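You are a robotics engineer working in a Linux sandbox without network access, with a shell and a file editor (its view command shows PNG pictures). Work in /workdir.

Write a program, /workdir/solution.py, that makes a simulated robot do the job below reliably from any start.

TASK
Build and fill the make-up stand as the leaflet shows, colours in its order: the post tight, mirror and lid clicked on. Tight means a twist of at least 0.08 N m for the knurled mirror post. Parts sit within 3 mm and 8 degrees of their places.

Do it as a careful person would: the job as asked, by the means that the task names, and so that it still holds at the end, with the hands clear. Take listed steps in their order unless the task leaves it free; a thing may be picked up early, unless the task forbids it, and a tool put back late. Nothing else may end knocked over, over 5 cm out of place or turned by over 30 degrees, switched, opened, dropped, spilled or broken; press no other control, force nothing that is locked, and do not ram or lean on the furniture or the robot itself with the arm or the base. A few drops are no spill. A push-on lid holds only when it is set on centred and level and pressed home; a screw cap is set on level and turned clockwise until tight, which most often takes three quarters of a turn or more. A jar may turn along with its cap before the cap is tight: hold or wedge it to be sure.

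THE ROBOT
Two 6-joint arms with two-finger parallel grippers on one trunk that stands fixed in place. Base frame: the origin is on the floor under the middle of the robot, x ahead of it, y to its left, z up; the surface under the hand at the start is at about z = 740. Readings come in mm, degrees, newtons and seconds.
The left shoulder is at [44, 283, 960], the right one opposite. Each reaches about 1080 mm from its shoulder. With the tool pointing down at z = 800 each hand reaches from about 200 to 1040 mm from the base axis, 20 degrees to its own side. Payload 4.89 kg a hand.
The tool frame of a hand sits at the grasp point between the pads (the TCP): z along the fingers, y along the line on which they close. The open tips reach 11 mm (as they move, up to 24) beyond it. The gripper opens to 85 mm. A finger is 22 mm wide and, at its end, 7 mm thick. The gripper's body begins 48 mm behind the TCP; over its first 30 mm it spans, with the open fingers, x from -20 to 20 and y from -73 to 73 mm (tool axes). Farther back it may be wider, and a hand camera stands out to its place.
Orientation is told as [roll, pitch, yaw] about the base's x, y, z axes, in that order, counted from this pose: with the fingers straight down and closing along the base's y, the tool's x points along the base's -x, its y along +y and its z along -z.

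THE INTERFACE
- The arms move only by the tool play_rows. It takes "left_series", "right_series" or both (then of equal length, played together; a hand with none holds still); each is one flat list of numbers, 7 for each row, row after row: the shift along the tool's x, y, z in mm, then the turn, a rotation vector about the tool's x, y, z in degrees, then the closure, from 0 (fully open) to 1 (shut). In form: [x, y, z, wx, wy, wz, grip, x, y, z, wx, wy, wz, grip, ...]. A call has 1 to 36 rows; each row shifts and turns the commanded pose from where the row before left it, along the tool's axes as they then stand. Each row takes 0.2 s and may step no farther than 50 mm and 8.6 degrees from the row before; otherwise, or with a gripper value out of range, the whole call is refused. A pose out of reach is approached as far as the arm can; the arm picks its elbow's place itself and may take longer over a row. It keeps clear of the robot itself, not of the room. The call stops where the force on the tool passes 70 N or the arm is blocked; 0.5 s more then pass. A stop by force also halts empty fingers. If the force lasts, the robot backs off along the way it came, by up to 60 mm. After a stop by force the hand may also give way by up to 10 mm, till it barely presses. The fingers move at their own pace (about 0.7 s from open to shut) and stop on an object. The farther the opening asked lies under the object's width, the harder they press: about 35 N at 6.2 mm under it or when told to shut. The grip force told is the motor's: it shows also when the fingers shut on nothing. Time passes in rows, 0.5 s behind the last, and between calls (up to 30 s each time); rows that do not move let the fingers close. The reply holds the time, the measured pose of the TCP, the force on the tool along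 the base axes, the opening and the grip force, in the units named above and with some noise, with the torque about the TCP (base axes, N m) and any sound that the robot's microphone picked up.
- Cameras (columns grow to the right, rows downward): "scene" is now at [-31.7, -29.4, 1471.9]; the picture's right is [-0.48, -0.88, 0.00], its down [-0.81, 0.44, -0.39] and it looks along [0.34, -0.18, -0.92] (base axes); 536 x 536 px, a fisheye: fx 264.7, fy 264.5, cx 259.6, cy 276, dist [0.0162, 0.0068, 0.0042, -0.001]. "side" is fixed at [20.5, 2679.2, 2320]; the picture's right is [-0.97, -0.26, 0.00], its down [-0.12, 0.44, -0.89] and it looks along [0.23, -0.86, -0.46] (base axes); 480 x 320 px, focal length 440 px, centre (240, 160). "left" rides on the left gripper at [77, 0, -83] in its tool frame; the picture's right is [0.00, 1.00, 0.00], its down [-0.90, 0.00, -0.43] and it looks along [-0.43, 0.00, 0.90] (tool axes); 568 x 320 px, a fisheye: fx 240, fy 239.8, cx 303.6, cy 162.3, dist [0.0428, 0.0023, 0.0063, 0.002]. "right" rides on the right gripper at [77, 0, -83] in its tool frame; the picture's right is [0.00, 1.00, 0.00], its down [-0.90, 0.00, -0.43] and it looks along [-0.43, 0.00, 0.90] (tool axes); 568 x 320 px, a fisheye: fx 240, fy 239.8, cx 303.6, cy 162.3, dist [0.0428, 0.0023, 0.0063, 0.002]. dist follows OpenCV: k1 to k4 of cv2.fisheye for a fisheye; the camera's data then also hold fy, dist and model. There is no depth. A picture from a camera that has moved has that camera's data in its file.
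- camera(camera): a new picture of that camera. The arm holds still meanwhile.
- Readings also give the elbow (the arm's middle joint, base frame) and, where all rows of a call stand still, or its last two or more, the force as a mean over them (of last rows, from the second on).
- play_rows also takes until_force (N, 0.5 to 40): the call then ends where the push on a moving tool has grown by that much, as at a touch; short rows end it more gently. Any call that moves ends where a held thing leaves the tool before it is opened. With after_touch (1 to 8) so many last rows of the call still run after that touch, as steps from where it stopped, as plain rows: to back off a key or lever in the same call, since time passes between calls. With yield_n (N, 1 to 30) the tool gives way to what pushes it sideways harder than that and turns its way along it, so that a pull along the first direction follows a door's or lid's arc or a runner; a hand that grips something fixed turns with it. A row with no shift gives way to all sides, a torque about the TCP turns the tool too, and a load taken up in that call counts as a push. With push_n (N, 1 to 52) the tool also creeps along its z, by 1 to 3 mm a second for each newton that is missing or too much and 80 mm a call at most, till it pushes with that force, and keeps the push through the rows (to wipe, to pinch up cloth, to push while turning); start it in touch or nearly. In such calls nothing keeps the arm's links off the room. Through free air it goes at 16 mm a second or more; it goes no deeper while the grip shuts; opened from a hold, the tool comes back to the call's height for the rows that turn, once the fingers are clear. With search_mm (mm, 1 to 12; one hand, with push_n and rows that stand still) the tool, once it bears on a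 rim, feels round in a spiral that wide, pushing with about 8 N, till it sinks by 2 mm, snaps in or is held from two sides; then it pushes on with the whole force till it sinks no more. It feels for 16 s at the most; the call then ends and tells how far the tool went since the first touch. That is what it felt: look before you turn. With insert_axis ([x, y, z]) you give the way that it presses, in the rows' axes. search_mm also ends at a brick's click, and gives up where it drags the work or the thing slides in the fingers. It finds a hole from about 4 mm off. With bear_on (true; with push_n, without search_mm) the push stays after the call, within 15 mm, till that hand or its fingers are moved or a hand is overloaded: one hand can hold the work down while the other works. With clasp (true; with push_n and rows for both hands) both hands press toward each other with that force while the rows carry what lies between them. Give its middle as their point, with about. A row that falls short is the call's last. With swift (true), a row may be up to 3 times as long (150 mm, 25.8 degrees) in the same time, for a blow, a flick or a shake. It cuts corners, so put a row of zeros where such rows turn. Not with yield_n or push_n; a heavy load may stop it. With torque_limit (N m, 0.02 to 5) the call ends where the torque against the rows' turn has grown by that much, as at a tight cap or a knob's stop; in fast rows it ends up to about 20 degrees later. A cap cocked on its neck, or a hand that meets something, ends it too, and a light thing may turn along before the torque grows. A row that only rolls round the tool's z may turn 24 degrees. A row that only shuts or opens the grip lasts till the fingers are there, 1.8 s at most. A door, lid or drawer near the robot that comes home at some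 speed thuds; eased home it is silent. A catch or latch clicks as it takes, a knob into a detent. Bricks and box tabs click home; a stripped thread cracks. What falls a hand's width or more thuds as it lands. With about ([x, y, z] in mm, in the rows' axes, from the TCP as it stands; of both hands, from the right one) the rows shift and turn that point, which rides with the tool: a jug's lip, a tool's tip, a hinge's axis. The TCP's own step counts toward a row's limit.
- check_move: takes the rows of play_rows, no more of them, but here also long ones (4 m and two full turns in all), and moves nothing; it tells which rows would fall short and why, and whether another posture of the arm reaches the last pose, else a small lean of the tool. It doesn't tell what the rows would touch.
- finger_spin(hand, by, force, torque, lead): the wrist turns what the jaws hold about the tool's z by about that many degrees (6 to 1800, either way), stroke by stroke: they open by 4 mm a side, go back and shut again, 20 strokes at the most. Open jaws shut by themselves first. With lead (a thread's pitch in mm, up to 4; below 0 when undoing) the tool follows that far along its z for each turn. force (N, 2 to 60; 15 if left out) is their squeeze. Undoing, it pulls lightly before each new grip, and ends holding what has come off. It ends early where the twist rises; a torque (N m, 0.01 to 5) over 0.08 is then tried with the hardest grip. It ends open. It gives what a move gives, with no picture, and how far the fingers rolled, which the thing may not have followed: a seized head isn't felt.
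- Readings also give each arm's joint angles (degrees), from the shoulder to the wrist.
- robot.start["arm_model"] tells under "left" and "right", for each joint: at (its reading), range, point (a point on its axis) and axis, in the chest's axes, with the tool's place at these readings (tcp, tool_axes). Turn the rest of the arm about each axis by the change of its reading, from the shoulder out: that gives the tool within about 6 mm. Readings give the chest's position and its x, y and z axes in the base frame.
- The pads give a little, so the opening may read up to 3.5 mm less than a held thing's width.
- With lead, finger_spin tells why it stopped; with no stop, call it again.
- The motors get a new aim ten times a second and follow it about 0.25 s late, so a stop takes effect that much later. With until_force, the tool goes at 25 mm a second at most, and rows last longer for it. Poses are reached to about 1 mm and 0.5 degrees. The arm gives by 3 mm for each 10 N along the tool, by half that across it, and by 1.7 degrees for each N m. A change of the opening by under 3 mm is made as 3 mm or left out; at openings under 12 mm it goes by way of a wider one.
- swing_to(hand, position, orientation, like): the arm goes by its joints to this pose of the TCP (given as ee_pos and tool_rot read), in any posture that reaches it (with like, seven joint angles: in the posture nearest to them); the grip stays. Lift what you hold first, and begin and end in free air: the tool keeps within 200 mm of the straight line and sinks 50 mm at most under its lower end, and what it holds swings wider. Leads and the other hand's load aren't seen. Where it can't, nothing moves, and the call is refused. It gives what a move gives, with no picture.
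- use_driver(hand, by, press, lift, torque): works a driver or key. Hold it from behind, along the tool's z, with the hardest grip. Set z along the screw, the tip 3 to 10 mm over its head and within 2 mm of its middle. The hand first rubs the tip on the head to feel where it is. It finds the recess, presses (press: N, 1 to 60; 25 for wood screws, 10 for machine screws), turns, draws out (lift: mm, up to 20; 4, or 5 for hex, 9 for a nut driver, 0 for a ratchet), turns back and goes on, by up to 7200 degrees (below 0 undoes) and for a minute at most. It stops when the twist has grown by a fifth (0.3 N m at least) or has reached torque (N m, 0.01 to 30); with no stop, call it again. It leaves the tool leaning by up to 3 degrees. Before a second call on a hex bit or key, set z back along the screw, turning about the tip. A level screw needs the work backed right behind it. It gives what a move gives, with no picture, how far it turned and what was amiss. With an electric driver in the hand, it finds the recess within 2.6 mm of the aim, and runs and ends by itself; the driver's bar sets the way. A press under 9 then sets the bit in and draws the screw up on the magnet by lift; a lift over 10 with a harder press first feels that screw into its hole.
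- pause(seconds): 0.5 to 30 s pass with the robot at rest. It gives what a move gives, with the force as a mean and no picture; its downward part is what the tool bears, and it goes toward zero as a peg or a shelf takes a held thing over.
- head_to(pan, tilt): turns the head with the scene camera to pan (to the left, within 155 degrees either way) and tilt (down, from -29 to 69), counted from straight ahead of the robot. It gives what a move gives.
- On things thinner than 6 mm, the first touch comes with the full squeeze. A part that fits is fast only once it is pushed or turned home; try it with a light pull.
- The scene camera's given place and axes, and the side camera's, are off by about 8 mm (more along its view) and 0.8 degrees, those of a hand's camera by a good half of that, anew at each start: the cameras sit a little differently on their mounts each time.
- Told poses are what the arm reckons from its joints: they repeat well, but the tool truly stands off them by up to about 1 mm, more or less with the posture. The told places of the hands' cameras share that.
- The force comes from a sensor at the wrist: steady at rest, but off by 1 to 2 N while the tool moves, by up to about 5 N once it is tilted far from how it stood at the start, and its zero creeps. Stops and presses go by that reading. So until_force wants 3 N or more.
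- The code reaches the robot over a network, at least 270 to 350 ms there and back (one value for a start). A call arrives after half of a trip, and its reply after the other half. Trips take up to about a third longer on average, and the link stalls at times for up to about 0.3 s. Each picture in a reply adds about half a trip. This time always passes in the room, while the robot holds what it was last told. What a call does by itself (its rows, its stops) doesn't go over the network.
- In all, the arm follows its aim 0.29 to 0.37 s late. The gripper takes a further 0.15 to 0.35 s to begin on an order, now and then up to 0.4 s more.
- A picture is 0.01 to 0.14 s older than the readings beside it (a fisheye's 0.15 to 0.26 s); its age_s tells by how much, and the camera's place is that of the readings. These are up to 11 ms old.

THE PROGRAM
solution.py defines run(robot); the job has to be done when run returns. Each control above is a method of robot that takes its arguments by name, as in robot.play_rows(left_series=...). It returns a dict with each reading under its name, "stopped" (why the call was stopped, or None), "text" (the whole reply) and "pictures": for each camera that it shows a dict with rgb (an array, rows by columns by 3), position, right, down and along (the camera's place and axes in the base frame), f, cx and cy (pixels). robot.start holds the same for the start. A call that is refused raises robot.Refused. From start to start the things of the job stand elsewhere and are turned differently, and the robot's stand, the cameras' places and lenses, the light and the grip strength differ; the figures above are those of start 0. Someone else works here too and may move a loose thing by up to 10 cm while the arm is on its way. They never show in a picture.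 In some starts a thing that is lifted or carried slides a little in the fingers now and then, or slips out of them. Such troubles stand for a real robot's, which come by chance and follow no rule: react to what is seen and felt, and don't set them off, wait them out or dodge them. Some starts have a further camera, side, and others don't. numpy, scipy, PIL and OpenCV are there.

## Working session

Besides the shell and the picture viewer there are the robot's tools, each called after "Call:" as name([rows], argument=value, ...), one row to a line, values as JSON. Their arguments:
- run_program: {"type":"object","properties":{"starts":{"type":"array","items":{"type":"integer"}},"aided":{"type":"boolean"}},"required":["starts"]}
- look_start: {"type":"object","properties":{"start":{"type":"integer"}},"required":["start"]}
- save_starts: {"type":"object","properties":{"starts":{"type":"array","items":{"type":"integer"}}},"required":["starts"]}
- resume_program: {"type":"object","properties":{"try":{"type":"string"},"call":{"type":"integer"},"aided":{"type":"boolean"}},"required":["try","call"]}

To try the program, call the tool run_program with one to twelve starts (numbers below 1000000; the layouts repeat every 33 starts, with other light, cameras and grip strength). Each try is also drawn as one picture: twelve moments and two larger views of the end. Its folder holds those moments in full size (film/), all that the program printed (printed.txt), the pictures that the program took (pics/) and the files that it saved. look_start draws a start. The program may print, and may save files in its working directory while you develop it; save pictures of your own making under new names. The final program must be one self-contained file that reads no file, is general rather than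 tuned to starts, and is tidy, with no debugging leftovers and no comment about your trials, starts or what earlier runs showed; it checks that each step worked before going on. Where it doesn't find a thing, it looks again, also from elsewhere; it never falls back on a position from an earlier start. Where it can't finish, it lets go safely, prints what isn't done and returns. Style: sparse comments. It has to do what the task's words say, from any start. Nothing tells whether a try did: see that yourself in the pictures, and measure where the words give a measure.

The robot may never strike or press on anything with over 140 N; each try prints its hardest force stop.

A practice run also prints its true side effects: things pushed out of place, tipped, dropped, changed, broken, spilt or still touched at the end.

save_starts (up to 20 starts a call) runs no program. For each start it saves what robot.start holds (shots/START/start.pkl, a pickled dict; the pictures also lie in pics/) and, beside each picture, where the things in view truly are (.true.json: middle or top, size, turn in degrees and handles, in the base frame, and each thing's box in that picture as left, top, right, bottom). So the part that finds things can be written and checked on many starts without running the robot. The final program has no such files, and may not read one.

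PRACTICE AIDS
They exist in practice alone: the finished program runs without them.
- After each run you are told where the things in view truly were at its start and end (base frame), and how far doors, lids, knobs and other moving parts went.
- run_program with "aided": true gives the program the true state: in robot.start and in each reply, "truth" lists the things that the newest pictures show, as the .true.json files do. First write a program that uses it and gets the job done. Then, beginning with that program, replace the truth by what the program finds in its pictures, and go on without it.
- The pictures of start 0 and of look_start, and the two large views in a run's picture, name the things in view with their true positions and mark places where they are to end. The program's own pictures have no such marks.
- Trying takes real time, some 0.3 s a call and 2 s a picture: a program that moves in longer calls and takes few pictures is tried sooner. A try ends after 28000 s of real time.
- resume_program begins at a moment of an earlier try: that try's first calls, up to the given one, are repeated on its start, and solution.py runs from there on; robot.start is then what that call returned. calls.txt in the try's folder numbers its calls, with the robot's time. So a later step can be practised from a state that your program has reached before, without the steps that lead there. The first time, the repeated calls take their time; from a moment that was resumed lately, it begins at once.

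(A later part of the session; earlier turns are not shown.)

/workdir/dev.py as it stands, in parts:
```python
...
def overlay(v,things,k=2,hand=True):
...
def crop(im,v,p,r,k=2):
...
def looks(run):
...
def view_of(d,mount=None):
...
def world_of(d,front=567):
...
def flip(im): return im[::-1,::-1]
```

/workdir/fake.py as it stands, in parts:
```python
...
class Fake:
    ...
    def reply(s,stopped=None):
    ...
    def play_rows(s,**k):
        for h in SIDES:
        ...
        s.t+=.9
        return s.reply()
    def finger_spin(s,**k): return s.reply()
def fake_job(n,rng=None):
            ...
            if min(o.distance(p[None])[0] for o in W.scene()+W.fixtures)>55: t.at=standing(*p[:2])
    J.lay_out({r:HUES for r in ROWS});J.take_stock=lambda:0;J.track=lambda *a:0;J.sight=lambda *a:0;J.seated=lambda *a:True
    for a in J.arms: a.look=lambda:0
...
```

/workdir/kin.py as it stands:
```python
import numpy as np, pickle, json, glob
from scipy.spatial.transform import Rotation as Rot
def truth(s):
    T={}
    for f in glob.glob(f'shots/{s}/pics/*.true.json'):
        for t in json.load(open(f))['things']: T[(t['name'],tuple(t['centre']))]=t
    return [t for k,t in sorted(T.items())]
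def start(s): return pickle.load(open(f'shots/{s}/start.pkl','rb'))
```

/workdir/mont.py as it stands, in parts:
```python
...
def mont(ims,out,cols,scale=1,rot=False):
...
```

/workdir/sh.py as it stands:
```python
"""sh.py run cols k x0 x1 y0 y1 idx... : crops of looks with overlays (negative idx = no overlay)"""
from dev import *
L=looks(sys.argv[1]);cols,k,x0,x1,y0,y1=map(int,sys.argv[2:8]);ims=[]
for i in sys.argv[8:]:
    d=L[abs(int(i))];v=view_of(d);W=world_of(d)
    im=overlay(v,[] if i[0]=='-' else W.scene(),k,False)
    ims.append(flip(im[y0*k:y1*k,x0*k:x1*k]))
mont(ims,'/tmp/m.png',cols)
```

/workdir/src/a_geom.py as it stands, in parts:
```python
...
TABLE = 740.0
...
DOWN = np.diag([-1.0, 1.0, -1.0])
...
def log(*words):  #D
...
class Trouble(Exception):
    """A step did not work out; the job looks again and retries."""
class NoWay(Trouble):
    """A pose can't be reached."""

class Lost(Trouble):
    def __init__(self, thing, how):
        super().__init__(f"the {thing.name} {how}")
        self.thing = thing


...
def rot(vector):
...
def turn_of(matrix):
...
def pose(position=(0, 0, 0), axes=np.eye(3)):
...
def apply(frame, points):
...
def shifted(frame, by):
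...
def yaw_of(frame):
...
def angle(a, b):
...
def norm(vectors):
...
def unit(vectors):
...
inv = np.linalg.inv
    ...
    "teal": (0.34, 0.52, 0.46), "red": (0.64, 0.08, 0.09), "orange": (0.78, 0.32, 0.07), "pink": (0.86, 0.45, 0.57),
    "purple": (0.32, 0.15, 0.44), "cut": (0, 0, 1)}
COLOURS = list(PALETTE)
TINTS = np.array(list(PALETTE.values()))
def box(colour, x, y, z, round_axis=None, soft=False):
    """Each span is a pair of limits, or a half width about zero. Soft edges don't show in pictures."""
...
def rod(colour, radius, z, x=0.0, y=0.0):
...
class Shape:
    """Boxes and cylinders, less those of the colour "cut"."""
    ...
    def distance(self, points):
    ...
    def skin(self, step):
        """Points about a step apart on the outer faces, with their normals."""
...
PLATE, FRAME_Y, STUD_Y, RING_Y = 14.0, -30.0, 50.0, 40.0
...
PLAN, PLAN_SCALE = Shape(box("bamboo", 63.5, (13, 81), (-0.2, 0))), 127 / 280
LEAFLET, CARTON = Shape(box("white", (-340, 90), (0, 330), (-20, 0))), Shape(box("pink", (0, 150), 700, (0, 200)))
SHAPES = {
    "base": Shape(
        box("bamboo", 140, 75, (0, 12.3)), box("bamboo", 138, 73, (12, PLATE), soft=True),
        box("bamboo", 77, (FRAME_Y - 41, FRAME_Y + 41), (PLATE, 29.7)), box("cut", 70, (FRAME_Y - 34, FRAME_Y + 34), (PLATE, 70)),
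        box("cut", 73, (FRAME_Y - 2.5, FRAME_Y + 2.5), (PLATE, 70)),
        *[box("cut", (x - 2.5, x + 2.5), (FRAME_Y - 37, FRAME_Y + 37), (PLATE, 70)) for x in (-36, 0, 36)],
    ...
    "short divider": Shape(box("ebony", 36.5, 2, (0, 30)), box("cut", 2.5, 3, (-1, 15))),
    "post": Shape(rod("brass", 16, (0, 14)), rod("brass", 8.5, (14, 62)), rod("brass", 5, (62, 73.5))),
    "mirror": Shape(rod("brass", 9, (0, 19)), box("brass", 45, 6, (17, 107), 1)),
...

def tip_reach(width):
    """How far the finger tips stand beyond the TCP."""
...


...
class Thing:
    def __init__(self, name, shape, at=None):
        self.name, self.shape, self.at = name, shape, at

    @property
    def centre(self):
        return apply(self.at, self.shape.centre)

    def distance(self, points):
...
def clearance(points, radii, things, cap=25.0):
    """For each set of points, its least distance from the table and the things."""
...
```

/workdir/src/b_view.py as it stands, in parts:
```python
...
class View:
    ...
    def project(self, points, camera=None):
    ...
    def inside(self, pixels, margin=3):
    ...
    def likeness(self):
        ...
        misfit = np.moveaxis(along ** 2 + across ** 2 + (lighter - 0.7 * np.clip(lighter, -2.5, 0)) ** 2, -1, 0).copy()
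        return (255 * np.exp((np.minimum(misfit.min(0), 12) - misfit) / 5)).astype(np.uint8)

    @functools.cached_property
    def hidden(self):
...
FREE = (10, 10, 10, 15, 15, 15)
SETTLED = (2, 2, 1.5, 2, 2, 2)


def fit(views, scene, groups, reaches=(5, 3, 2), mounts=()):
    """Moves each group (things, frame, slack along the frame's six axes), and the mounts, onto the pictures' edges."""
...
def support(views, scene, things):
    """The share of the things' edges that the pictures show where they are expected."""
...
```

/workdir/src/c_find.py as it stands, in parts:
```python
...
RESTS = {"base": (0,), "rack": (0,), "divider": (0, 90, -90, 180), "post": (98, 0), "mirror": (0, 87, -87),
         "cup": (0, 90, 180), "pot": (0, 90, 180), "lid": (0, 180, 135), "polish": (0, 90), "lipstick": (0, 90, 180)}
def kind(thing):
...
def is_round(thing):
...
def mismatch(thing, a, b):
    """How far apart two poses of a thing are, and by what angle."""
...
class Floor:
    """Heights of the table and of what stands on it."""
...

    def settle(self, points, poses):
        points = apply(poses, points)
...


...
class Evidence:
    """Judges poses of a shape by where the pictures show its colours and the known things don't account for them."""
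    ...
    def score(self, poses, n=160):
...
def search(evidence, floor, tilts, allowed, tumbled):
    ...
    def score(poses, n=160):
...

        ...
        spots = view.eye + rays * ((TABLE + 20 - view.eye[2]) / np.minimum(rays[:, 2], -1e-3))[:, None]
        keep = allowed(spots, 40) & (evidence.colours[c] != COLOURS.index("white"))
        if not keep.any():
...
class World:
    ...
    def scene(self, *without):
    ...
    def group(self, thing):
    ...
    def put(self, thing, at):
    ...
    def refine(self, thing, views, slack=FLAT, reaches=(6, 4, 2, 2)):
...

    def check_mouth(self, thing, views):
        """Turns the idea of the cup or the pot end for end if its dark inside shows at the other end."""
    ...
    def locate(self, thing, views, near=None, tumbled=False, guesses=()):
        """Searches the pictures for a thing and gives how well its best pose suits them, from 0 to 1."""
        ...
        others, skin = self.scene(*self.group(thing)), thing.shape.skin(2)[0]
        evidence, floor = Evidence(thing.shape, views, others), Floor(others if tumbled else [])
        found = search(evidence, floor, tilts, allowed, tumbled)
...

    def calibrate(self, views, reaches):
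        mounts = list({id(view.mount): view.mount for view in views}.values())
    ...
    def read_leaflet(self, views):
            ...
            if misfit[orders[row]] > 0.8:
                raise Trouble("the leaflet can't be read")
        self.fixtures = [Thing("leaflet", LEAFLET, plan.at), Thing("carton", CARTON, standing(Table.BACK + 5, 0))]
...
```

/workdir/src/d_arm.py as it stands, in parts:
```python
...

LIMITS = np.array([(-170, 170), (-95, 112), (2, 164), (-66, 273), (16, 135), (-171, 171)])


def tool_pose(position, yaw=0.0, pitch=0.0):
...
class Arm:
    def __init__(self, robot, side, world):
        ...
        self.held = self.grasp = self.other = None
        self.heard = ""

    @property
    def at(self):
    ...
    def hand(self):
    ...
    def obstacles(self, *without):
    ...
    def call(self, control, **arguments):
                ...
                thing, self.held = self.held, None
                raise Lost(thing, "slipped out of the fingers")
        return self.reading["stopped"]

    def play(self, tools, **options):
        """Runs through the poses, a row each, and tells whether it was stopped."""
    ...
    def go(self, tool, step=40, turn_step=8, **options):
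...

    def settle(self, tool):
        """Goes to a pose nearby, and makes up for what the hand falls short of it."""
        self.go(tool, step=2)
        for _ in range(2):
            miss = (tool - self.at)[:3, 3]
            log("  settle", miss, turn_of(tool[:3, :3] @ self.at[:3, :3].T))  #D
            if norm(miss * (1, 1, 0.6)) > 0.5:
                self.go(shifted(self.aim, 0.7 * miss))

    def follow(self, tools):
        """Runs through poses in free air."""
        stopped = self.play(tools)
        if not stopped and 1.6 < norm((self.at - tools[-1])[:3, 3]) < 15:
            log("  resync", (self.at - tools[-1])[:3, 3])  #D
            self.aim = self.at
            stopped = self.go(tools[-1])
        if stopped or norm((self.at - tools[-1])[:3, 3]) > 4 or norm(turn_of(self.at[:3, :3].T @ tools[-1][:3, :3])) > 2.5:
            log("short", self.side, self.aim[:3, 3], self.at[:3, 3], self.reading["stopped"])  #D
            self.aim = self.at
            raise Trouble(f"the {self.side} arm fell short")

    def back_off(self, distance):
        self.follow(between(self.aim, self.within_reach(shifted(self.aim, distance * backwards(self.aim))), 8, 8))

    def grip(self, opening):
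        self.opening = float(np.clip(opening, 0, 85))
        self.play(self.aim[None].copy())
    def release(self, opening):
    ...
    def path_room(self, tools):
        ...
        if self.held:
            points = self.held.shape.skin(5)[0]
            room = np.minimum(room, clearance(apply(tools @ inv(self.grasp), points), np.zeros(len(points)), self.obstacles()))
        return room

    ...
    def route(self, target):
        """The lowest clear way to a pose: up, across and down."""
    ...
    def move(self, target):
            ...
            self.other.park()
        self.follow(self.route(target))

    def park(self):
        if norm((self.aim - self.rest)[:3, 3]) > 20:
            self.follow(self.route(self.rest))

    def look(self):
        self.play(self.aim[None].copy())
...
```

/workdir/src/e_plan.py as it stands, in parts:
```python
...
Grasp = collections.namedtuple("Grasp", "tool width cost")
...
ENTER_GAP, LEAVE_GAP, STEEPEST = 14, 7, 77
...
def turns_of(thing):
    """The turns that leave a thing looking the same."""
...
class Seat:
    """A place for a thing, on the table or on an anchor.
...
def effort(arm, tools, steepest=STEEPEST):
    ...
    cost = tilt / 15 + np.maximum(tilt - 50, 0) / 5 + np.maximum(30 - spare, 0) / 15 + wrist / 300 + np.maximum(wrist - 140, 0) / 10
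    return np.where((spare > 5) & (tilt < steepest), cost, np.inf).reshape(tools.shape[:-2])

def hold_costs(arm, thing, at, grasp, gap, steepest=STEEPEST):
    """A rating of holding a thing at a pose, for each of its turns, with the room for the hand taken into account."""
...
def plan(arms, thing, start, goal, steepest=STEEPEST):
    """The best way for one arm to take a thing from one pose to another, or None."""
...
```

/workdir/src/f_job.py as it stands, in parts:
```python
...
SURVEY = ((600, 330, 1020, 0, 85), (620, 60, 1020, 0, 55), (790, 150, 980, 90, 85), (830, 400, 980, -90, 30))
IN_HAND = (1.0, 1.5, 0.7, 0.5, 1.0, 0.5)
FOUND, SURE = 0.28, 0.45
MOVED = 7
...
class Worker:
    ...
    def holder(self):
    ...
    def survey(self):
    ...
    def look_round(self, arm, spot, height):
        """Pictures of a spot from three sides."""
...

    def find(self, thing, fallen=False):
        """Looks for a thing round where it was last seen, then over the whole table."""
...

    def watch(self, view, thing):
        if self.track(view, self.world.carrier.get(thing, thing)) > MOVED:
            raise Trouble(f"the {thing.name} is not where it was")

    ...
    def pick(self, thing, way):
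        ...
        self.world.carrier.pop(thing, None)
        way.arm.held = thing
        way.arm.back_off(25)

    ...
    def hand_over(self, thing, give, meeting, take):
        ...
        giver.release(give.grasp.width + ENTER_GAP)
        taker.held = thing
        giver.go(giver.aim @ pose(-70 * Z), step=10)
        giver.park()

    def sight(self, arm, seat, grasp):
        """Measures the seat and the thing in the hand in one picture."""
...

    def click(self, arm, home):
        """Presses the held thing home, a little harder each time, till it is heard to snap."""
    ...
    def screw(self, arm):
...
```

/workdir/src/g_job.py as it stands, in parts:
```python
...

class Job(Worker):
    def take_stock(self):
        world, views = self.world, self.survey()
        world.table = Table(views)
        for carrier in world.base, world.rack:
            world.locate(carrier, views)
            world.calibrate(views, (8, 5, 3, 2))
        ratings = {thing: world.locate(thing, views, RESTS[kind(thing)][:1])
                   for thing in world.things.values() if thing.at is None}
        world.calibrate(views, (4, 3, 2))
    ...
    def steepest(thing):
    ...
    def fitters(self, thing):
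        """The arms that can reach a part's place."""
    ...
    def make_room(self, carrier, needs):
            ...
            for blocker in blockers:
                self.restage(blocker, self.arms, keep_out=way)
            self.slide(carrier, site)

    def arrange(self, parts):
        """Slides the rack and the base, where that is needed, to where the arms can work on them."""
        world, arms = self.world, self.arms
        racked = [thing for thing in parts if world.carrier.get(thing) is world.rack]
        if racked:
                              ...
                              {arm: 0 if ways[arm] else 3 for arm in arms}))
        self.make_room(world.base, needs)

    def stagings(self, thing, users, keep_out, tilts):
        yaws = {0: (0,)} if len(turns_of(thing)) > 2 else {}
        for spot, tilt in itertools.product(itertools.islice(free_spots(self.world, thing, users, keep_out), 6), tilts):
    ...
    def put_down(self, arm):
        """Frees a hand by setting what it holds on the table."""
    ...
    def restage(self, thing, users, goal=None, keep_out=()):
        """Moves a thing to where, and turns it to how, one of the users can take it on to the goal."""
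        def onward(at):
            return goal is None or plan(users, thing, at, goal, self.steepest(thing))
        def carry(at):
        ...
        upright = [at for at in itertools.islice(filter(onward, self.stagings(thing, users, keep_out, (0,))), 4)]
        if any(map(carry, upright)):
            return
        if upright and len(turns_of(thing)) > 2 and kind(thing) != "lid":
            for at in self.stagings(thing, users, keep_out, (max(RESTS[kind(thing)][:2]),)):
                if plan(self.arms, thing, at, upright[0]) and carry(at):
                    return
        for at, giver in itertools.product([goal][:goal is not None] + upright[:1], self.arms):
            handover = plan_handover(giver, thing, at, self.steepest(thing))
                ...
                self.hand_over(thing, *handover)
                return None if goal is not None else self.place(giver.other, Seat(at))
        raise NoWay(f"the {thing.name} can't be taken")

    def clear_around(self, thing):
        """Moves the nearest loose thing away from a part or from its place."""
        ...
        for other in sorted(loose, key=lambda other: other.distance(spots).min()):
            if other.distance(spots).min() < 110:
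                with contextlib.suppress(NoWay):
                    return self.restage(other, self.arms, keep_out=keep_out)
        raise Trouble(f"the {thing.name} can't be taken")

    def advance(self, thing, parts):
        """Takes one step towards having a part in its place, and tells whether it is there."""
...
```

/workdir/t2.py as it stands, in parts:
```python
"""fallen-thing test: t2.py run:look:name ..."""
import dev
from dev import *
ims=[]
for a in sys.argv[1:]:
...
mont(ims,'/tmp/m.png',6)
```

```bash
cd /workdir; python - <<'E'
p='src/a_geom.py';s=open(p).read()
a=s.index('    "post": Shape(');b=s.index('def tip_reach')
s=s[:a]+'''    "post": Shape(rod("brass", 16, (0, 12)), rod("brass", 8.3, (12, 61)), rod("brass", 5, (61, 73))),
    "mirror": Shape(rod("brass", 9, (0, 19)), box("brass", 45, 5.7, (17, 107), 1)),
    "cup": Shape(rod("black", 24, (0, 84.5)), rod("cut", 22, (3, 120))),
    "pot": Shape(rod("teal", 24, (0, 55)), rod("cut", 22.3, (3, 90))),
    "lid": Shape(rod("bamboo", 21, (0, 5.5)), rod("bamboo", 24.2, (5.5, 10)), rod("bamboo", 8.7, (10, 24.8)))}
HUES = ("red", "orange", "pink", "purple")
for hue in HUES:
    SHAPES[hue + " polish"] = Shape(rod(hue, 13.8, (0, 33.3)), rod(hue, 8.3, (33.3, 38.5)), rod("white", 8, (38.5, 71)),
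                                    rod(hue, 5.7, (71, 71.5)))
    SHAPES[hue + " lipstick"] = Shape(rod("brass", 10.25, (0, 24)), rod(hue, 10.5, (24, 71)))


'''+s[b:]
open(p,'w').write(s)
E
python t2.py 008_start20:35:cup "008_start12:81:purple lipstick" 009_start4:41:post "009_start4:72:red polish" "009_start4:92:red lipstick" | grep -v "^locate\|mouth" | cut -c1-70 | awk '/rate/{if(++n>3)next;print;next}{n=0;print}'; python sh.py 009_start4 4 1 140 470 0 320 -54 -55 -57 -58 >/dev/null
```

```text
   rate 0.54 0.18 0.0 [793. 230. 797.] 0
   rate 0.37 0.01 0.08 [791. 229. 803.] 0
   rate 0.53 0.23 -0.03 [795. 230. 797.] 178
008_start20:35:cup 4 s 0.61 [792.5 230.1 796.9] tilt 2
   rate 0.64 0.41 -0.04 [714. -66. 792.] 0
   rate 0.62 0.16 0.08 [715. -67. 790.] 0
   rate 0.64 0.36 -0.04 [714. -66. 792.] 0
008_start12:81:purple lipstick 3 s 0.76 [714.8 -66.5 789.5] tilt 0
   rate 0.62 0.43 -0.0 [682. 101. 776.] 1
   rate 0.59 0.34 0.08 [682. 101. 776.] 0
   rate 0.62 0.38 0.0 [682. 101. 776.] 1
009_start4:41:post 2 s 0.78 [681.6 101.2 776.5] tilt 0
   rate 0.76 0.23 0.0 [ 788. -209.  776.] 0
   rate 0.75 0.19 0.08 [ 788. -209.  776.] 0
   rate 0.76 0.24 0.0 [ 788. -209.  776.] 0
009_start4:72:red polish 2 s 0.9 [ 787.9 -209.1  775.8] tilt 0
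   rate 0.8 0.68 -0.1 [ 722. -395.  749.] 94
   rate 0.74 0.58 0.08 [ 722. -395.  750.] 90
   rate 0.8 0.65 -0.1 [ 722. -395.  749.] 94
009_start4:92:red lipstick 3 s 1.0 [ 722.4 -395.3  750.5] tilt 90
```

View /tmp/m.png

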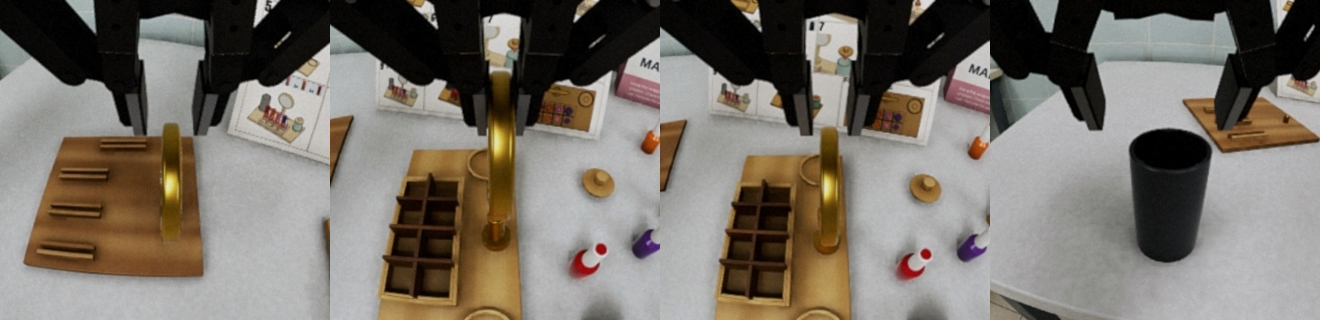

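```bash
cd /workdir; cat > /tmp/t.py <<'E'
import sys; sys.path.insert(0,'/workdir')
from dev import *
ims=[]
for run in ('009_start4','009_start0','008_start12'):
    L=looks(run)
    for sg in (1,-1):
        best=[]
        for i,d in enumerate(L[8:]):
            v=view_of(d);W=world_of(d);m=W.things['mirror'];to=v.eye-m.centre
            if m.at[2,3]>800 and v.inside(v.project(m.centre),15) and not v.hidden[tuple(v.project(m.centre).astype(int)[::-1])]: best.append((sg*unit(to)@W.base.at[:3,1]/norm(to)**.3,i+8))
        for _,i in sorted(best)[::-1][:1]:
            v=view_of(L[i]);m=world_of(L[i]).things['mirror'];ims.append(flip(crop(overlay(v,[m],2,False),v,m.centre,52,2)));print(run,sg,i,round(_,2))
mont(ims,'/tmp/m.png',6)
E
python /tmp/t.py
```

```text
009_start4 1 72 0.15
009_start4 -1 82 0.2
009_start0 1 39 -0.0
009_start0 -1 90 0.19
008_start12 1 39 -0.0
008_start12 -1 81 0.15
```

View /tmp/m.png

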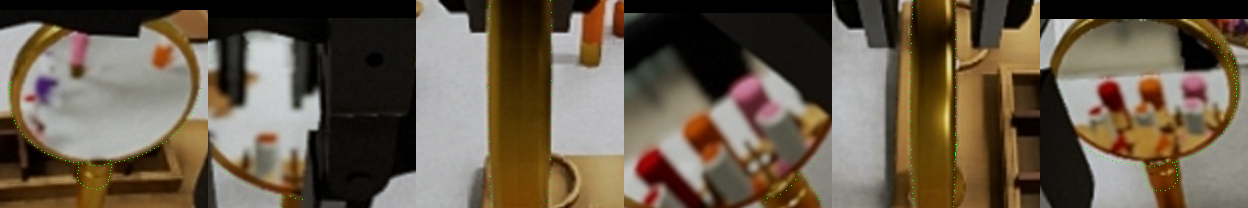

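```bash
cd /workdir; python - <<'E'
p='src/a_geom.py';s=open(p).read()
s=s.replace('"purple": (0.32, 0.15, 0.44), "cut": (0, 0, 1)}','"purple": (0.32, 0.15, 0.44), "glass": (0.75, 0.75, 0.75), "cut": (0, 0, 1)}')
s=s.replace('box("brass", 45, 5.7, (17, 107), 1)),','box("brass", 45, 5.7, (17, 107), 1), box("glass", 42, 5.8, (20, 104), 1, True)),')
s=s.replace('''class Lost(Trouble):
    def __init__(self, thing, how):
        super().__init__(f"the {thing.name} {how}")
        self.thing = thing
''','''class Lost(Trouble):
    """The held thing has slipped out of the fingers."""
''')
s=s.replace('''        self.name, self.shape, self.at = name, shape, at
''','''        self.name, self.shape, self.at = name, shape, at
        self.last_seen = self.taken_from = None

    def lose(self):
        self.last_seen, self.at = self.centre, None
''')
s=s.replace('LEAFLET, CARTON = Shape(box("white", (-340, 90), (0, 330), (-20, 0))), Shape(box("pink", (0, 150), 700, (0, 200)))','LEAFLET, CARTON = Shape(box("glass", (-340, 90), (0, 330), (-20, 0))), Shape(box("glass", (0, 150), 700, (0, 200)))')
open(p,'w').write(s)

p='src/b_view.py';s=open(p).read()
s=s.replace('''        return (255 * np.exp((np.minimum(misfit.min(0), 12) - misfit) / 5)).astype(np.uint8)
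''','''        misfit[COLOURS.index("glass")] = least = np.minimum(misfit.min(0), 12)
        return (255 * np.exp((least - misfit) / 5)).astype(np.uint8)
''')
open(p,'w').write(s)

p='src/c_find.py';s=open(p).read()
s=s.replace('''(evidence.colours[c] != COLOURS.index("white"))''','''(np.ptp(TINTS[evidence.colours[c]], axis=1) > 0.1 * TINTS[evidence.colours[c], 0])''')
s=s.replace("evidence, floor = Evidence(thing.shape, views, others), Floor(others if tumbled else [])","evidence, floor = self.evidence(thing, views), Floor(others if tumbled else [])")
s=s.replace('''    def check_mouth(''','''    def evidence(self, thing, views):
        return Evidence(thing.shape, views, self.scene(*self.group(thing)) + self.fixtures)

    def colour_score(self, thing, views):
        return self.evidence(thing, views).score(thing.at[None])[0]

    def check_mouth(''')
s=s.replace('''    def calibrate(self, views, reaches):''','''    def locate_in_hand(self, thing, view):
        """Finds how a held thing has slid and swung between the pads."""
        tool, before, rated = view.hand.at, thing.at, []
        pads = tool @ pose(12 * Z)
        sinking = [unit(down * (1, 0, 1)) for down in (-pads[2, :3], -(thing.taken_from @ inv(before) @ pads)[2, :3])]
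        slide, way, swing = (a.ravel() for a in np.meshgrid(np.arange(-9, 31, 1.5), (0, 1), np.arange(-75, 76, 3)))
        poses = pads @ pose(slide[:, None] * np.array(sinking)[way], rot(swing[:, None] * Y)) @ inv(pads) @ before
        evidence, doubt = self.evidence(thing, [view]), 0.002 * (np.abs(slide) + np.abs(swing)) + 0.04 * (swing != 0)
        scores = evidence.score(poses) - doubt
        chosen = [*np.flatnonzero((swing == 0) & (way == 0) & (slide % 3 == 0)), *np.argsort(-scores)[:30:3]]
        for i in chosen:
            thing.at = poses[i]
            fit([view], self.scene(), [([thing], pads, IN_HAND)], (3, 2))
            edges = support([view], self.scene(), [thing])
            rated.append((edges + 0.2 * scores[i] - doubt[i] + 0.03 * (slide[i] == swing[i] == 0), thing.at, i))
        _, thing.at, i = max(rated, key=lambda entry: entry[0])
        log("  in hand", round(_, 2), "slide", slide[i], "swing", swing[i], "unslid", round(rated[3][0], 2), round(scores[i], 2), (inv(pads) @ thing.at @ inv(before) @ pads)[:3, 3], turn_of((inv(pads) @ thing.at @ inv(before) @ pads)[:3, :3]))  #D

    def calibrate(self, views, reaches):''')
open(p,'w').write(s)
p='src/b_view.py';s=open(p).read()
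s=s.replace("SETTLED = (2, 2, 1.5, 2, 2, 2)\n","SETTLED = (2, 2, 1.5, 2, 2, 2)\nIN_HAND = (1.0, 1.5, 0.7, 0.5, 1.0, 0.5)\n")
open(p,'w').write(s)

p='src/d_arm.py';s=open(p).read()
s=s.replace('''                raise Lost(thing, "slipped out of the fingers")
''','''                thing.lose()
                raise Lost(f"the {thing.name} slipped out of the fingers")
''')
s=s.replace('''        self.heard = ""

''','''        self.heard, self.barred = "", []

''')
a=s.index('    def settle(');b=s.index('    def back_off(')
s=s[:a]+'''    def settle(self, tool):
        """Goes to a pose nearby, and makes up for what the hand falls short of it."""
        for target in range(3):
            miss = (tool - self.at)[:3, 3]
            log("  settle", miss, turn_of(tool[:3, :3] @ self.at[:3, :3].T))  #D
            if target and norm(miss * (1, 1, 0.6)) < 0.5 or self.go(
                    shifted(self.aim, 0.7 * miss) if target else tool, step=2, until_force=7):
                return

    def follow(self, tools):
        """Runs through poses in free air."""
        def miss():
            return norm((self.at - tools[-1])[:3, 3])
        stopped = self.play(np.concatenate([tools, tools[-1:]]))
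        if not stopped and miss() > 1.6:
            stopped = self.play(tools[[-1, -1]])
        if not stopped and 1.6 < miss() < 15:
            log("  resync", (self.at - tools[-1])[:3, 3])  #D
            self.aim = self.at
            stopped = self.go(tools[-1], step=3)
        if stopped or miss() > 4 or norm(turn_of(self.at[:3, :3].T @ tools[-1][:3, :3])) > 2.5:
            log("short", self.side, self.aim[:3, 3], self.at[:3, 3], self.reading["stopped"], self.reading["text"][-300:])  #D
            self.aim = self.at
            raise NoWay(f"the {self.side} arm fell short")

'''+s[b:]
s=s.replace('''            points = self.held.shape.skin(5)[0]
            room = np.minimum(room, clearance(apply(tools @ inv(self.grasp), points), np.zeros(len(points)), self.obstacles()))
''','''            points = apply(tools @ inv(self.grasp), self.held.shape.skin(5)[0])
            points = np.hstack([points, points - SAG * Z])
            room = np.minimum(room, clearance(points, np.zeros(points.shape[1]), self.obstacles()))
''')
s=s.replace('''        self.follow(self.route(target))

    def park''','''        try:
            self.follow(self.route(target))
        except NoWay:
            self.barred.append(target)
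            raise

    def park''')
s=s.replace("(16, 135), (-171, 171)])\n","(16, 135), (-171, 171)])\nSAG = 16  # room kept under a carried thing, which may slide down in the fingers\n")
open(p,'w').write(s)

p='src/e_plan.py';s=open(p).read()
s=s.replace('''    return np.where((spare > 5)''','''    for tool in arm.barred:
        cost += 5 * (norm((flat - tool)[:, :2, 3]) < 30) * (np.abs(flat - tool)[:, :3, :3].max((1, 2)) < 0.2)
    return np.where((spare > 5)''')
open(p,'w').write(s)

p='src/f_job.py';s=open(p).read()
s=s.replace("IN_HAND = (1.0, 1.5, 0.7, 0.5, 1.0, 0.5)\n","").replace("FOUND, SURE = 0.28, 0.45","FOUND, SURE = 0.3, 0.45")
a=s.index('    def find(');b=s.index('    def watch(')
s=s[:a]+'''    def find(self, thing, guesses=()):
        """Looks for a thing round where it was last seen, then over the whole table, then all round the base."""
        world, tumbled = self.world, thing not in (self.world.base, self.world.rack)

        def look_at(spot):
            for _ in range(3):
                views = self.look_round(self.holder() or self.arms[int(spot[1] < 0)], spot, 930)
                rating = world.locate(thing, views, (spot, 300), tumbled, guesses) if views else 0
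                if rating < FOUND or norm((thing.centre - spot)[:2]) < 70:
                    break
                spot = thing.centre
            if rating > SURE:
                self.review(views, thing)
            return rating > SURE

        spot = thing.last_seen if thing.at is None else thing.centre
        if spot is not None and look_at(spot):
            return
        if not self.holder():
            if world.locate(thing, self.survey(), None, tumbled, guesses) > FOUND / 2 and look_at(thing.centre):
                return
            if any(look_at(apply(world.base.at, (x, y, 0))) for x in (-130, 130) for y in (-90, 90)):
                return
        if tumbled:
            thing.at = None
        raise Trouble(f"the {thing.name} can't be found")

    def review(self, views, culprit):
        """Notes what else has been knocked out of place."""
        world = self.world
        for thing in filter(is_round, world.scene(culprit)):
            if norm(thing.centre - culprit.centre) < 250 and world.colour_score(thing, views) < -0.2:
                log("knocked", thing.name, world.colour_score(thing, views))  #D
                before = thing.at
                if world.locate(thing, views, (thing.centre, 250), True, [before]) < SURE:
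                    thing.at = before
                elif mismatch(thing, thing.at, before)[0] > 4:
                    world.carrier.pop(thing, None)

    def track(self, view, thing):
        """Brings a thing's pose up to date from a close view, and gives how far that moved it."""
        world, before = self.world, thing.at
        rating = world.refine(thing, [view])
        log("  track", thing.name, round(rating, 2), (thing.at - before)[:3, 3])  #D
        if rating < SURE:
            seen = thing.at
            if world.locate(thing, [view], (thing.centre, 130)) < max(rating + 0.2, SURE):
                world.put(thing, seen)
                if rating < FOUND:
                    self.find(thing, [before])
        world.check_mouth(thing, [view])
        return norm((thing.at - before)[:3, 3])

'''+s[b:]
s=s.replace('''        way.arm.held = thing
        way.arm.back_off(25)''','''        way.arm.held, thing.taken_from = thing, thing.at
        way.arm.back_off(25)''')
s=s.replace('''        taker.held = thing
''','''        taker.held, thing.taken_from = thing, thing.at
''')
a=s.index('    def sight(');b=s.index('    def click(')
s=s[:a]+'''    def sight(self, arm, seat):
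        """Measures the seat and the thing in the hand in one picture, and gives how far the thing has slid."""
        world, thing, view = self.world, arm.held, arm.look()
        if seat.anchor:
            self.watch(view, seat.anchor)
            if seat.anchor in world.carrier:
                world.refine(seat.anchor, [view], (1, 1, 0.01, 0.01, 0.01, 0.01), (4, 2, 2))
        before, points = thing.at, thing.shape.skin(12)[0]
        world.locate_in_hand(thing, view)
        arm.grasp = inv(thing.at) @ arm.at
        return norm(apply(thing.at, points) - apply(before, points)).max()

    def hover(self, arm, seat, steepest):
        """Brings the held thing over its seat, and gives the turn in which it is to go in."""
        thing = arm.held
        for _ in range(3):
            costs = hold_costs(arm, thing, seat.at, Grasp(arm.grasp, arm.width, 0), LEAVE_GAP, steepest)
            if costs.min() == np.inf:
                raise NoWay(f"the {thing.name} can't be put there as it is held")
            costs += angle((seat.at @ turns_of(thing) @ arm.grasp)[:, :3, 0], arm.aim[:3, 0]) / 200
            turn = turns_of(thing)[costs.argmin()]
            log("place", thing.name, arm.side, round(costs.min(), 1), "yaw", round(yaw_of((seat.at @ turn @ arm.grasp)[:3, :3] @ DOWN)), seat.at[:3, 3])  #D
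            arm.move(shifted(seat.at @ turn @ arm.grasp, (seat.entry + SAG + 8) * Z))
            if self.sight(arm, seat) < 5:
                arm.go(shifted(seat.at @ turn @ arm.grasp, (seat.entry + 7) * Z), step=3, until_force=6)
                if self.sight(arm, seat) < 3:
                    return turn
        raise Trouble(f"the {thing.name} keeps sliding in the fingers")

    def place(self, arm, seat, steepest=STEEPEST):
        thing, width = arm.held, arm.width
        turn = self.hover(arm, seat, steepest)
        home = seat.at @ turn @ arm.grasp
        if seat.anchor and kind(thing) == "divider":
            self.slot_in(arm, seat.at @ turn, seat.entry)
            self.sink(arm, home, 2)
        else:
            arm.settle(shifted(home, (seat.entry + 4) * Z))
            self.sink(arm, home, min((seat.entry + seat.catch) / 2, seat.catch + 6) if seat.anchor else 12)
        if seat.anchor and kind(thing) == "post":
            self.screw(arm)
        elif seat.catch:
            self.click(arm, home)
        arm.release(width + LEAVE_GAP)
        thing.at = seat.at @ turn
        arm.back_off(45)

    def sink(self, arm, home, limit):
        """Lowers the held thing till it bears, and feels for the way in if that is too high up."""
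        def height():
            log("  lowered", (inv(home) @ arm.at)[:3, 3])  #D
            return (arm.at - home)[2, 3]
        if not arm.go(shifted(arm.aim, -((arm.aim - home)[2, 3] + 14) * Z), step=1.2, until_force=4):
            raise Trouble(f"the {arm.held.name} finds no support")
        if height() > limit:
            arm.play(np.array([arm.aim] * 2), push_n=9, search_mm=4, insert_axis=(-Z @ arm.aim[:3, :3]).tolist())
            if height() > limit:
                raise Trouble(f"the {arm.held.name} does not go in")

    def slot_in(self, arm, goal, entry):
        """Starts a divider in one end first, wiping it to and fro so that the grooves take it."""
        half, end, top = arm.held.shape.high[0], np.sign(arm.grasp[0, 0]), entry - 16
        # Heights of the two ends over the frame, shift along, how wide each end wipes, how wide the shift stirs; rows.
        stations = np.array([(top + 2, top + 8, -1, 0, 0, 0, 0), (top - 1.5, top + 4.5, -1, 1.6, 1.6, 0, 8),
                             *[(top - 6, top, -1, 1.6, 1.6, 0, 12), (0.5, 6.5, -1, 1, 1, 0, 4)] * bool(top),
                             (-3.5, 3, -1, 1.8, 1.8, 0, 16), (-3.5, 1, 1.5, 1.5, 1.5, 0, 12), (-3.5, -2, 1.8, 1, 2.4, 0.9, 16),
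                             (-3.5, -6, 2.4, 0.6, 3, 0.9, 32), (-5, -6, 1.8, 0, 0, 0, 4)])
        marks = np.cumsum(stations[:, -1])
        rows = np.arange(marks[-1] + 1)
        first, second, along, near, far, stir = (np.interp(rows, marks, column) for column in stations.T[:-1])
        phase = (rows - marks[-1]) * np.pi / 8
        shifts = np.c_[end * (along + stir * np.cos(2 * phase)), (near + far) / 2 * np.sin(phase), 16 + (first + second) / 2]
        turns = np.degrees(end * np.c_[0 * rows, second - first, (near - far) * np.sin(phase)] / (2 * half))
        tools = goal @ pose(shifts, rot(turns)) @ arm.grasp
        arm.settle(tools[0])
        if arm.play(shifted(tools, (arm.aim - tools[0])[:3, 3] * 0.7), until_force=18):
            raise Trouble(f"the {arm.held.name} does not go in")
        arm.go(pose(arm.aim[:3, 3], (goal @ arm.grasp)[:3, :3]))

'''+s[b:]
open(p,'w').write(s)

p='src/g_job.py';s=open(p).read()
s=s.replace('''        ratings = {thing: world.locate(thing, views, RESTS[kind(thing)][:1])
                   for thing in world.things.values() if thing.at is None}''','''        ratings = {thing: world.locate(thing, views) for thing in world.things.values() if thing.at is None}''')
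s=s.replace("(max(RESTS[kind(thing)][:2]),)","(max(RESTS[kind(thing)][:2]),)")
a=s.index('    def advance(')
s=s[:a]+'''    def undone(self):
        return [thing for thing in self.seats if self.world.carrier.get(thing) is not self.world.base]

    def sits(self, thing, views):
        """Whether the pictures show a part in its place."""
        world, seat = self.world, self.seats[thing]
        edges = world.refine(thing, views, SETTLED, (4, 3, 2))
        world.check_mouth(thing, views)
        off, colours = apply(inv(seat.at) @ thing.at, thing.shape.centre) - thing.shape.centre, world.colour_score(thing, views)
        log("  seated", thing.name, round(edges, 2), round(colours, 2), off, round(mismatch(thing, thing.at, seat.at)[1], 1))  #D
        return edges + colours / 2 > 0.1 and norm(off * (1, 1, 0.7)) < 2.6 and mismatch(thing, thing.at, seat.at)[1] < 6

    def approve(self, thing, views):
        """Counts a part as done if it is seen in its place, at a second look if need be."""
        world, at = self.world, thing.at
        world.carrier[thing] = world.base
        if not self.sits(thing, views):
            thing.at = at
            views = self.look_round(self.arms[int(thing.centre[1] < 0)], thing.centre, 880) or views
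            world.refine(world.base, views)
            if not self.sits(thing, views):
                del world.carrier[thing]
                self.find(thing, [thing.at])
                return
        if kind(thing) in ("divider", "post", "mirror"):
            thing.at = min(self.seats[thing].at @ turns_of(thing), key=lambda at: np.abs(at - thing.at).sum())

    def recover(self, thing):
        """Finds a part that has fallen. One that has dropped neatly into its place may stay there."""
        seat = self.seats[thing]
        self.find(thing, [at for at in (thing.taken_from, seat.at) if at is not None])
        if thing is self.undone()[0] and not seat.catch and np.all(np.less(mismatch(thing, thing.at, seat.at), (2, 4))):
            self.approve(thing, self.look_round(self.arms[int(thing.centre[1] < 0)], thing.centre, 880))

    def advance(self, thing):
        """Takes one step towards having a part in its place."""
        world, seat, arm = self.world, self.seats[thing], self.holder()
        if arm and (arm.held is not thing or self.misses >= (1 if kind(thing) == "divider" else 2)):
            self.misses = 0
            return self.put_down(arm)
        for part in self.undone():
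            if part.at is None:
                return self.recover(part)
        if not arm:
            way = plan(self.arms, thing, thing.at, seat.at, self.steepest(thing))
            if not way:
                return self.prepare(thing)
            self.pick(thing, way)
            arm, self.misses = way.arm, 0
        try:
            self.place(arm, seat, self.steepest(thing))
        except NoWay:
            return self.put_down(arm) if arm.held else None
        view = arm.look()
        self.track(view, world.base)
        self.approve(thing, [view])

    def prepare(self, thing):
        """Does something about a part that no arm can take straight to its place."""
        racked, goal = self.world.carrier.get(thing) is self.world.rack, self.seats[thing]
        if racked or not self.fitters(thing):
            self.arrange()
            if plan(self.arms, thing, thing.at, goal.at, self.steepest(thing)):
                return
        if racked or not self.restage(thing, self.fitters(thing), goal.at):
            self.clear_around(thing)

    def persist(self, step, finished):
        """Repeats a step, whatever goes wrong in it, till it is finished."""
        for arm in self.arms:
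            arm.barred = []
        for _ in range(20):
            if finished():
                return
            try:
                step()
            except Trouble as trouble:
                log("TROUBLE", trouble)  #D
                self.misses += not isinstance(trouble, Moved)
                self.withdraw()
        raise Trouble("a step keeps failing")

    def withdraw(self):
        for arm in self.arms:
            if arm.aim[2, 3] < TABLE + 200:
                with contextlib.suppress(Trouble):
                    arm.back_off(30)

    def inspect(self):
        """Looks the whole stand over once more."""
        world, base = self.world, self.world.base
        views = self.look_round(self.arms[int(base.centre[1] < 0)], apply(base.at, (0, FRAME_Y, 0)), 900)
        world.refine(base, views)
        for thing in self.seats:
            self.approve(thing, views)

    def build(self):
        world = self.world
        self.take_stock()
        self.persist(self.arrange, lambda: self.arranged)
        for _ in range(3):
            for part in self.seats:
                self.persist(lambda: self.advance(self.undone()[0]), lambda: part not in self.undone())
            self.inspect()
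            if not self.undone():
                break
        if self.rack_home is not None:
            self.persist(lambda: self.slide(world.rack, self.rack_home),
                         lambda: mismatch(world.rack, world.rack.at, self.rack_home)[0] < 15)

    def leave(self):
        """Sets down whatever is still held and takes the hands away."""
        for arm in self.arms:
            with contextlib.suppress(Trouble):
                if arm.held:
                    self.put_down(arm)
            with contextlib.suppress(Trouble):
                if arm.held:
                    arm.go(shifted(arm.aim, -250 * Z), step=4, until_force=4)
                    arm.release(arm.width + LEAVE_GAP)
                    arm.back_off(60)
                arm.park()


def run(robot):
    job = Job(robot)
    try:
        job.build()
    except Trouble as trouble:
        print("Stopped:", trouble)
    finally:
        job.leave()
    if job.undone() or not job.seats:
        print("Not done:", ", ".join(thing.name for thing in job.undone()) or "the whole stand")
'''
s=s.replace('''class Job(Worker):
''','''class Job(Worker):
    def __init__(self, robot):
        super().__init__(robot)
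        self.seats, self.rack_home, self.arranged, self.misses = {}, None, False, 0

''')
s=s.replace('''    def arrange(self, parts):''','''    def arrange(self):''').replace('''        world, arms = self.world, self.arms
        racked''','''        world, arms, parts = self.world, self.arms, self.undone()
        if self.holder():
            self.put_down(self.holder())
        for part in parts:
            if part.at is None:
                self.recover(part)
        racked''').replace('''        self.make_room(world.base, needs)
''','''        self.make_room(world.base, needs)
        self.arranged = True
''')
s=s.replace('''                self.restage(blocker, self.arms, keep_out=way)
''','''                if not self.restage(blocker, self.arms, keep_out=way):
                    raise Trouble(f"the {blocker.name} can't be moved out of the way")
''')
s=s.replace('''so one of the users''','''so one of the users''').replace('''take it on to the goal."""
        def onward''','''take it on to the goal; tells if it could."""
        def onward''')
s=s.replace('''        if any(map(carry, upright)):
            return
        if upright and len(turns_of(thing)) > 2 and kind(thing) != "lid":''','''        if any(map(carry, upright)):
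            return True
        if upright and is_round(thing) and kind(thing) != "lid":''').replace('''and carry(at):
                    return
''','''and carry(at):
                    return True
''').replace('''                return None if goal is not None else self.place(giver.other, Seat(at))
        raise NoWay(f"the {thing.name} can't be taken")
''','''                if at is not goal:
                    self.place(giver.other, Seat(at))
                return True
        return False
''').replace('''            if other.distance(spots).min() < 110:
                with contextlib.suppress(NoWay):
                    return self.restage(other, self.arms, keep_out=keep_out)
''','''            if other.distance(spots).min() < 110 and self.restage(other, self.arms, keep_out=keep_out):
                return
''').replace("yaws = {0: (0,)} if len(turns_of(thing)) > 2 else {}","yaws = {0: (0,)} if is_round(thing) else {}")
open(p,'w').write(s)
p='src/a_geom.py';s=open(p).read()
s=s.replace('''class Lost(Trouble):
    """The held thing has slipped out of the fingers."""
''','''class Moved(Trouble):
    """A thing is not where it was."""
''')
open(p,'w').write(s)
s=open('src/d_arm.py').read().replace('raise Lost(','raise Trouble(');open('src/d_arm.py','w').write(s)
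s=open('src/f_job.py').read().replace('raise Trouble(f"the {thing.name} is not where it was")','raise Moved(f"the {thing.name} is not where it was")');open('src/f_job.py','w').write(s)
s=open('fake.py').read()
s=s.replace("J.seated=lambda *a:True","J.sits=lambda *a:True;J.inspect=lambda:0").replace("        return s.reply()\n    def finger","        return s.reply('touch' if k.get('until_force')==4 else None)\n    def finger")
s=s.replace("J.track=lambda *a:0;","J.track=lambda *a:0;J.sink=lambda arm,home,limit:arm.go(home,step=1.2);")
open('fake.py','w').write(s)
E
timeout 570 ./allfake.sh | awk '$2!="ok" || /\{/ || $8>20'
```

```text
2 ok sim 733 cpu 20 picks 21 [('rack', 11.2, (([-30.,   0.]), 0), []), ('base', 15.8, (([-30.,  15.]), 15), [])] 
8 ok sim 730 cpu 20 picks 21 [] 
13 ok sim 657 cpu 21 picks 21 [('rack', 12.4, (([-45.,  15.]), 0), []), ('base', 19.1, (([-75., -30.]), -30), [])] 
16 ok sim 685 cpu 14 picks 21 [('rack', 11.2, (([-30.,   0.]), 0), [])] 
18 ok sim 690 cpu 18 picks 20 [] {'the left arm finds no clear way'}
25 ok sim 635 cpu 28 picks 19 [('base', 22.6, (([-45.,  15.]), -15), [])] {'the right arm finds no clear way'}
30 a step keeps failing sim 255 cpu 156 picks 6 [('base', 18.3, (([-60.,   0.]), -30), [])] {"the post can't be taken"}
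```

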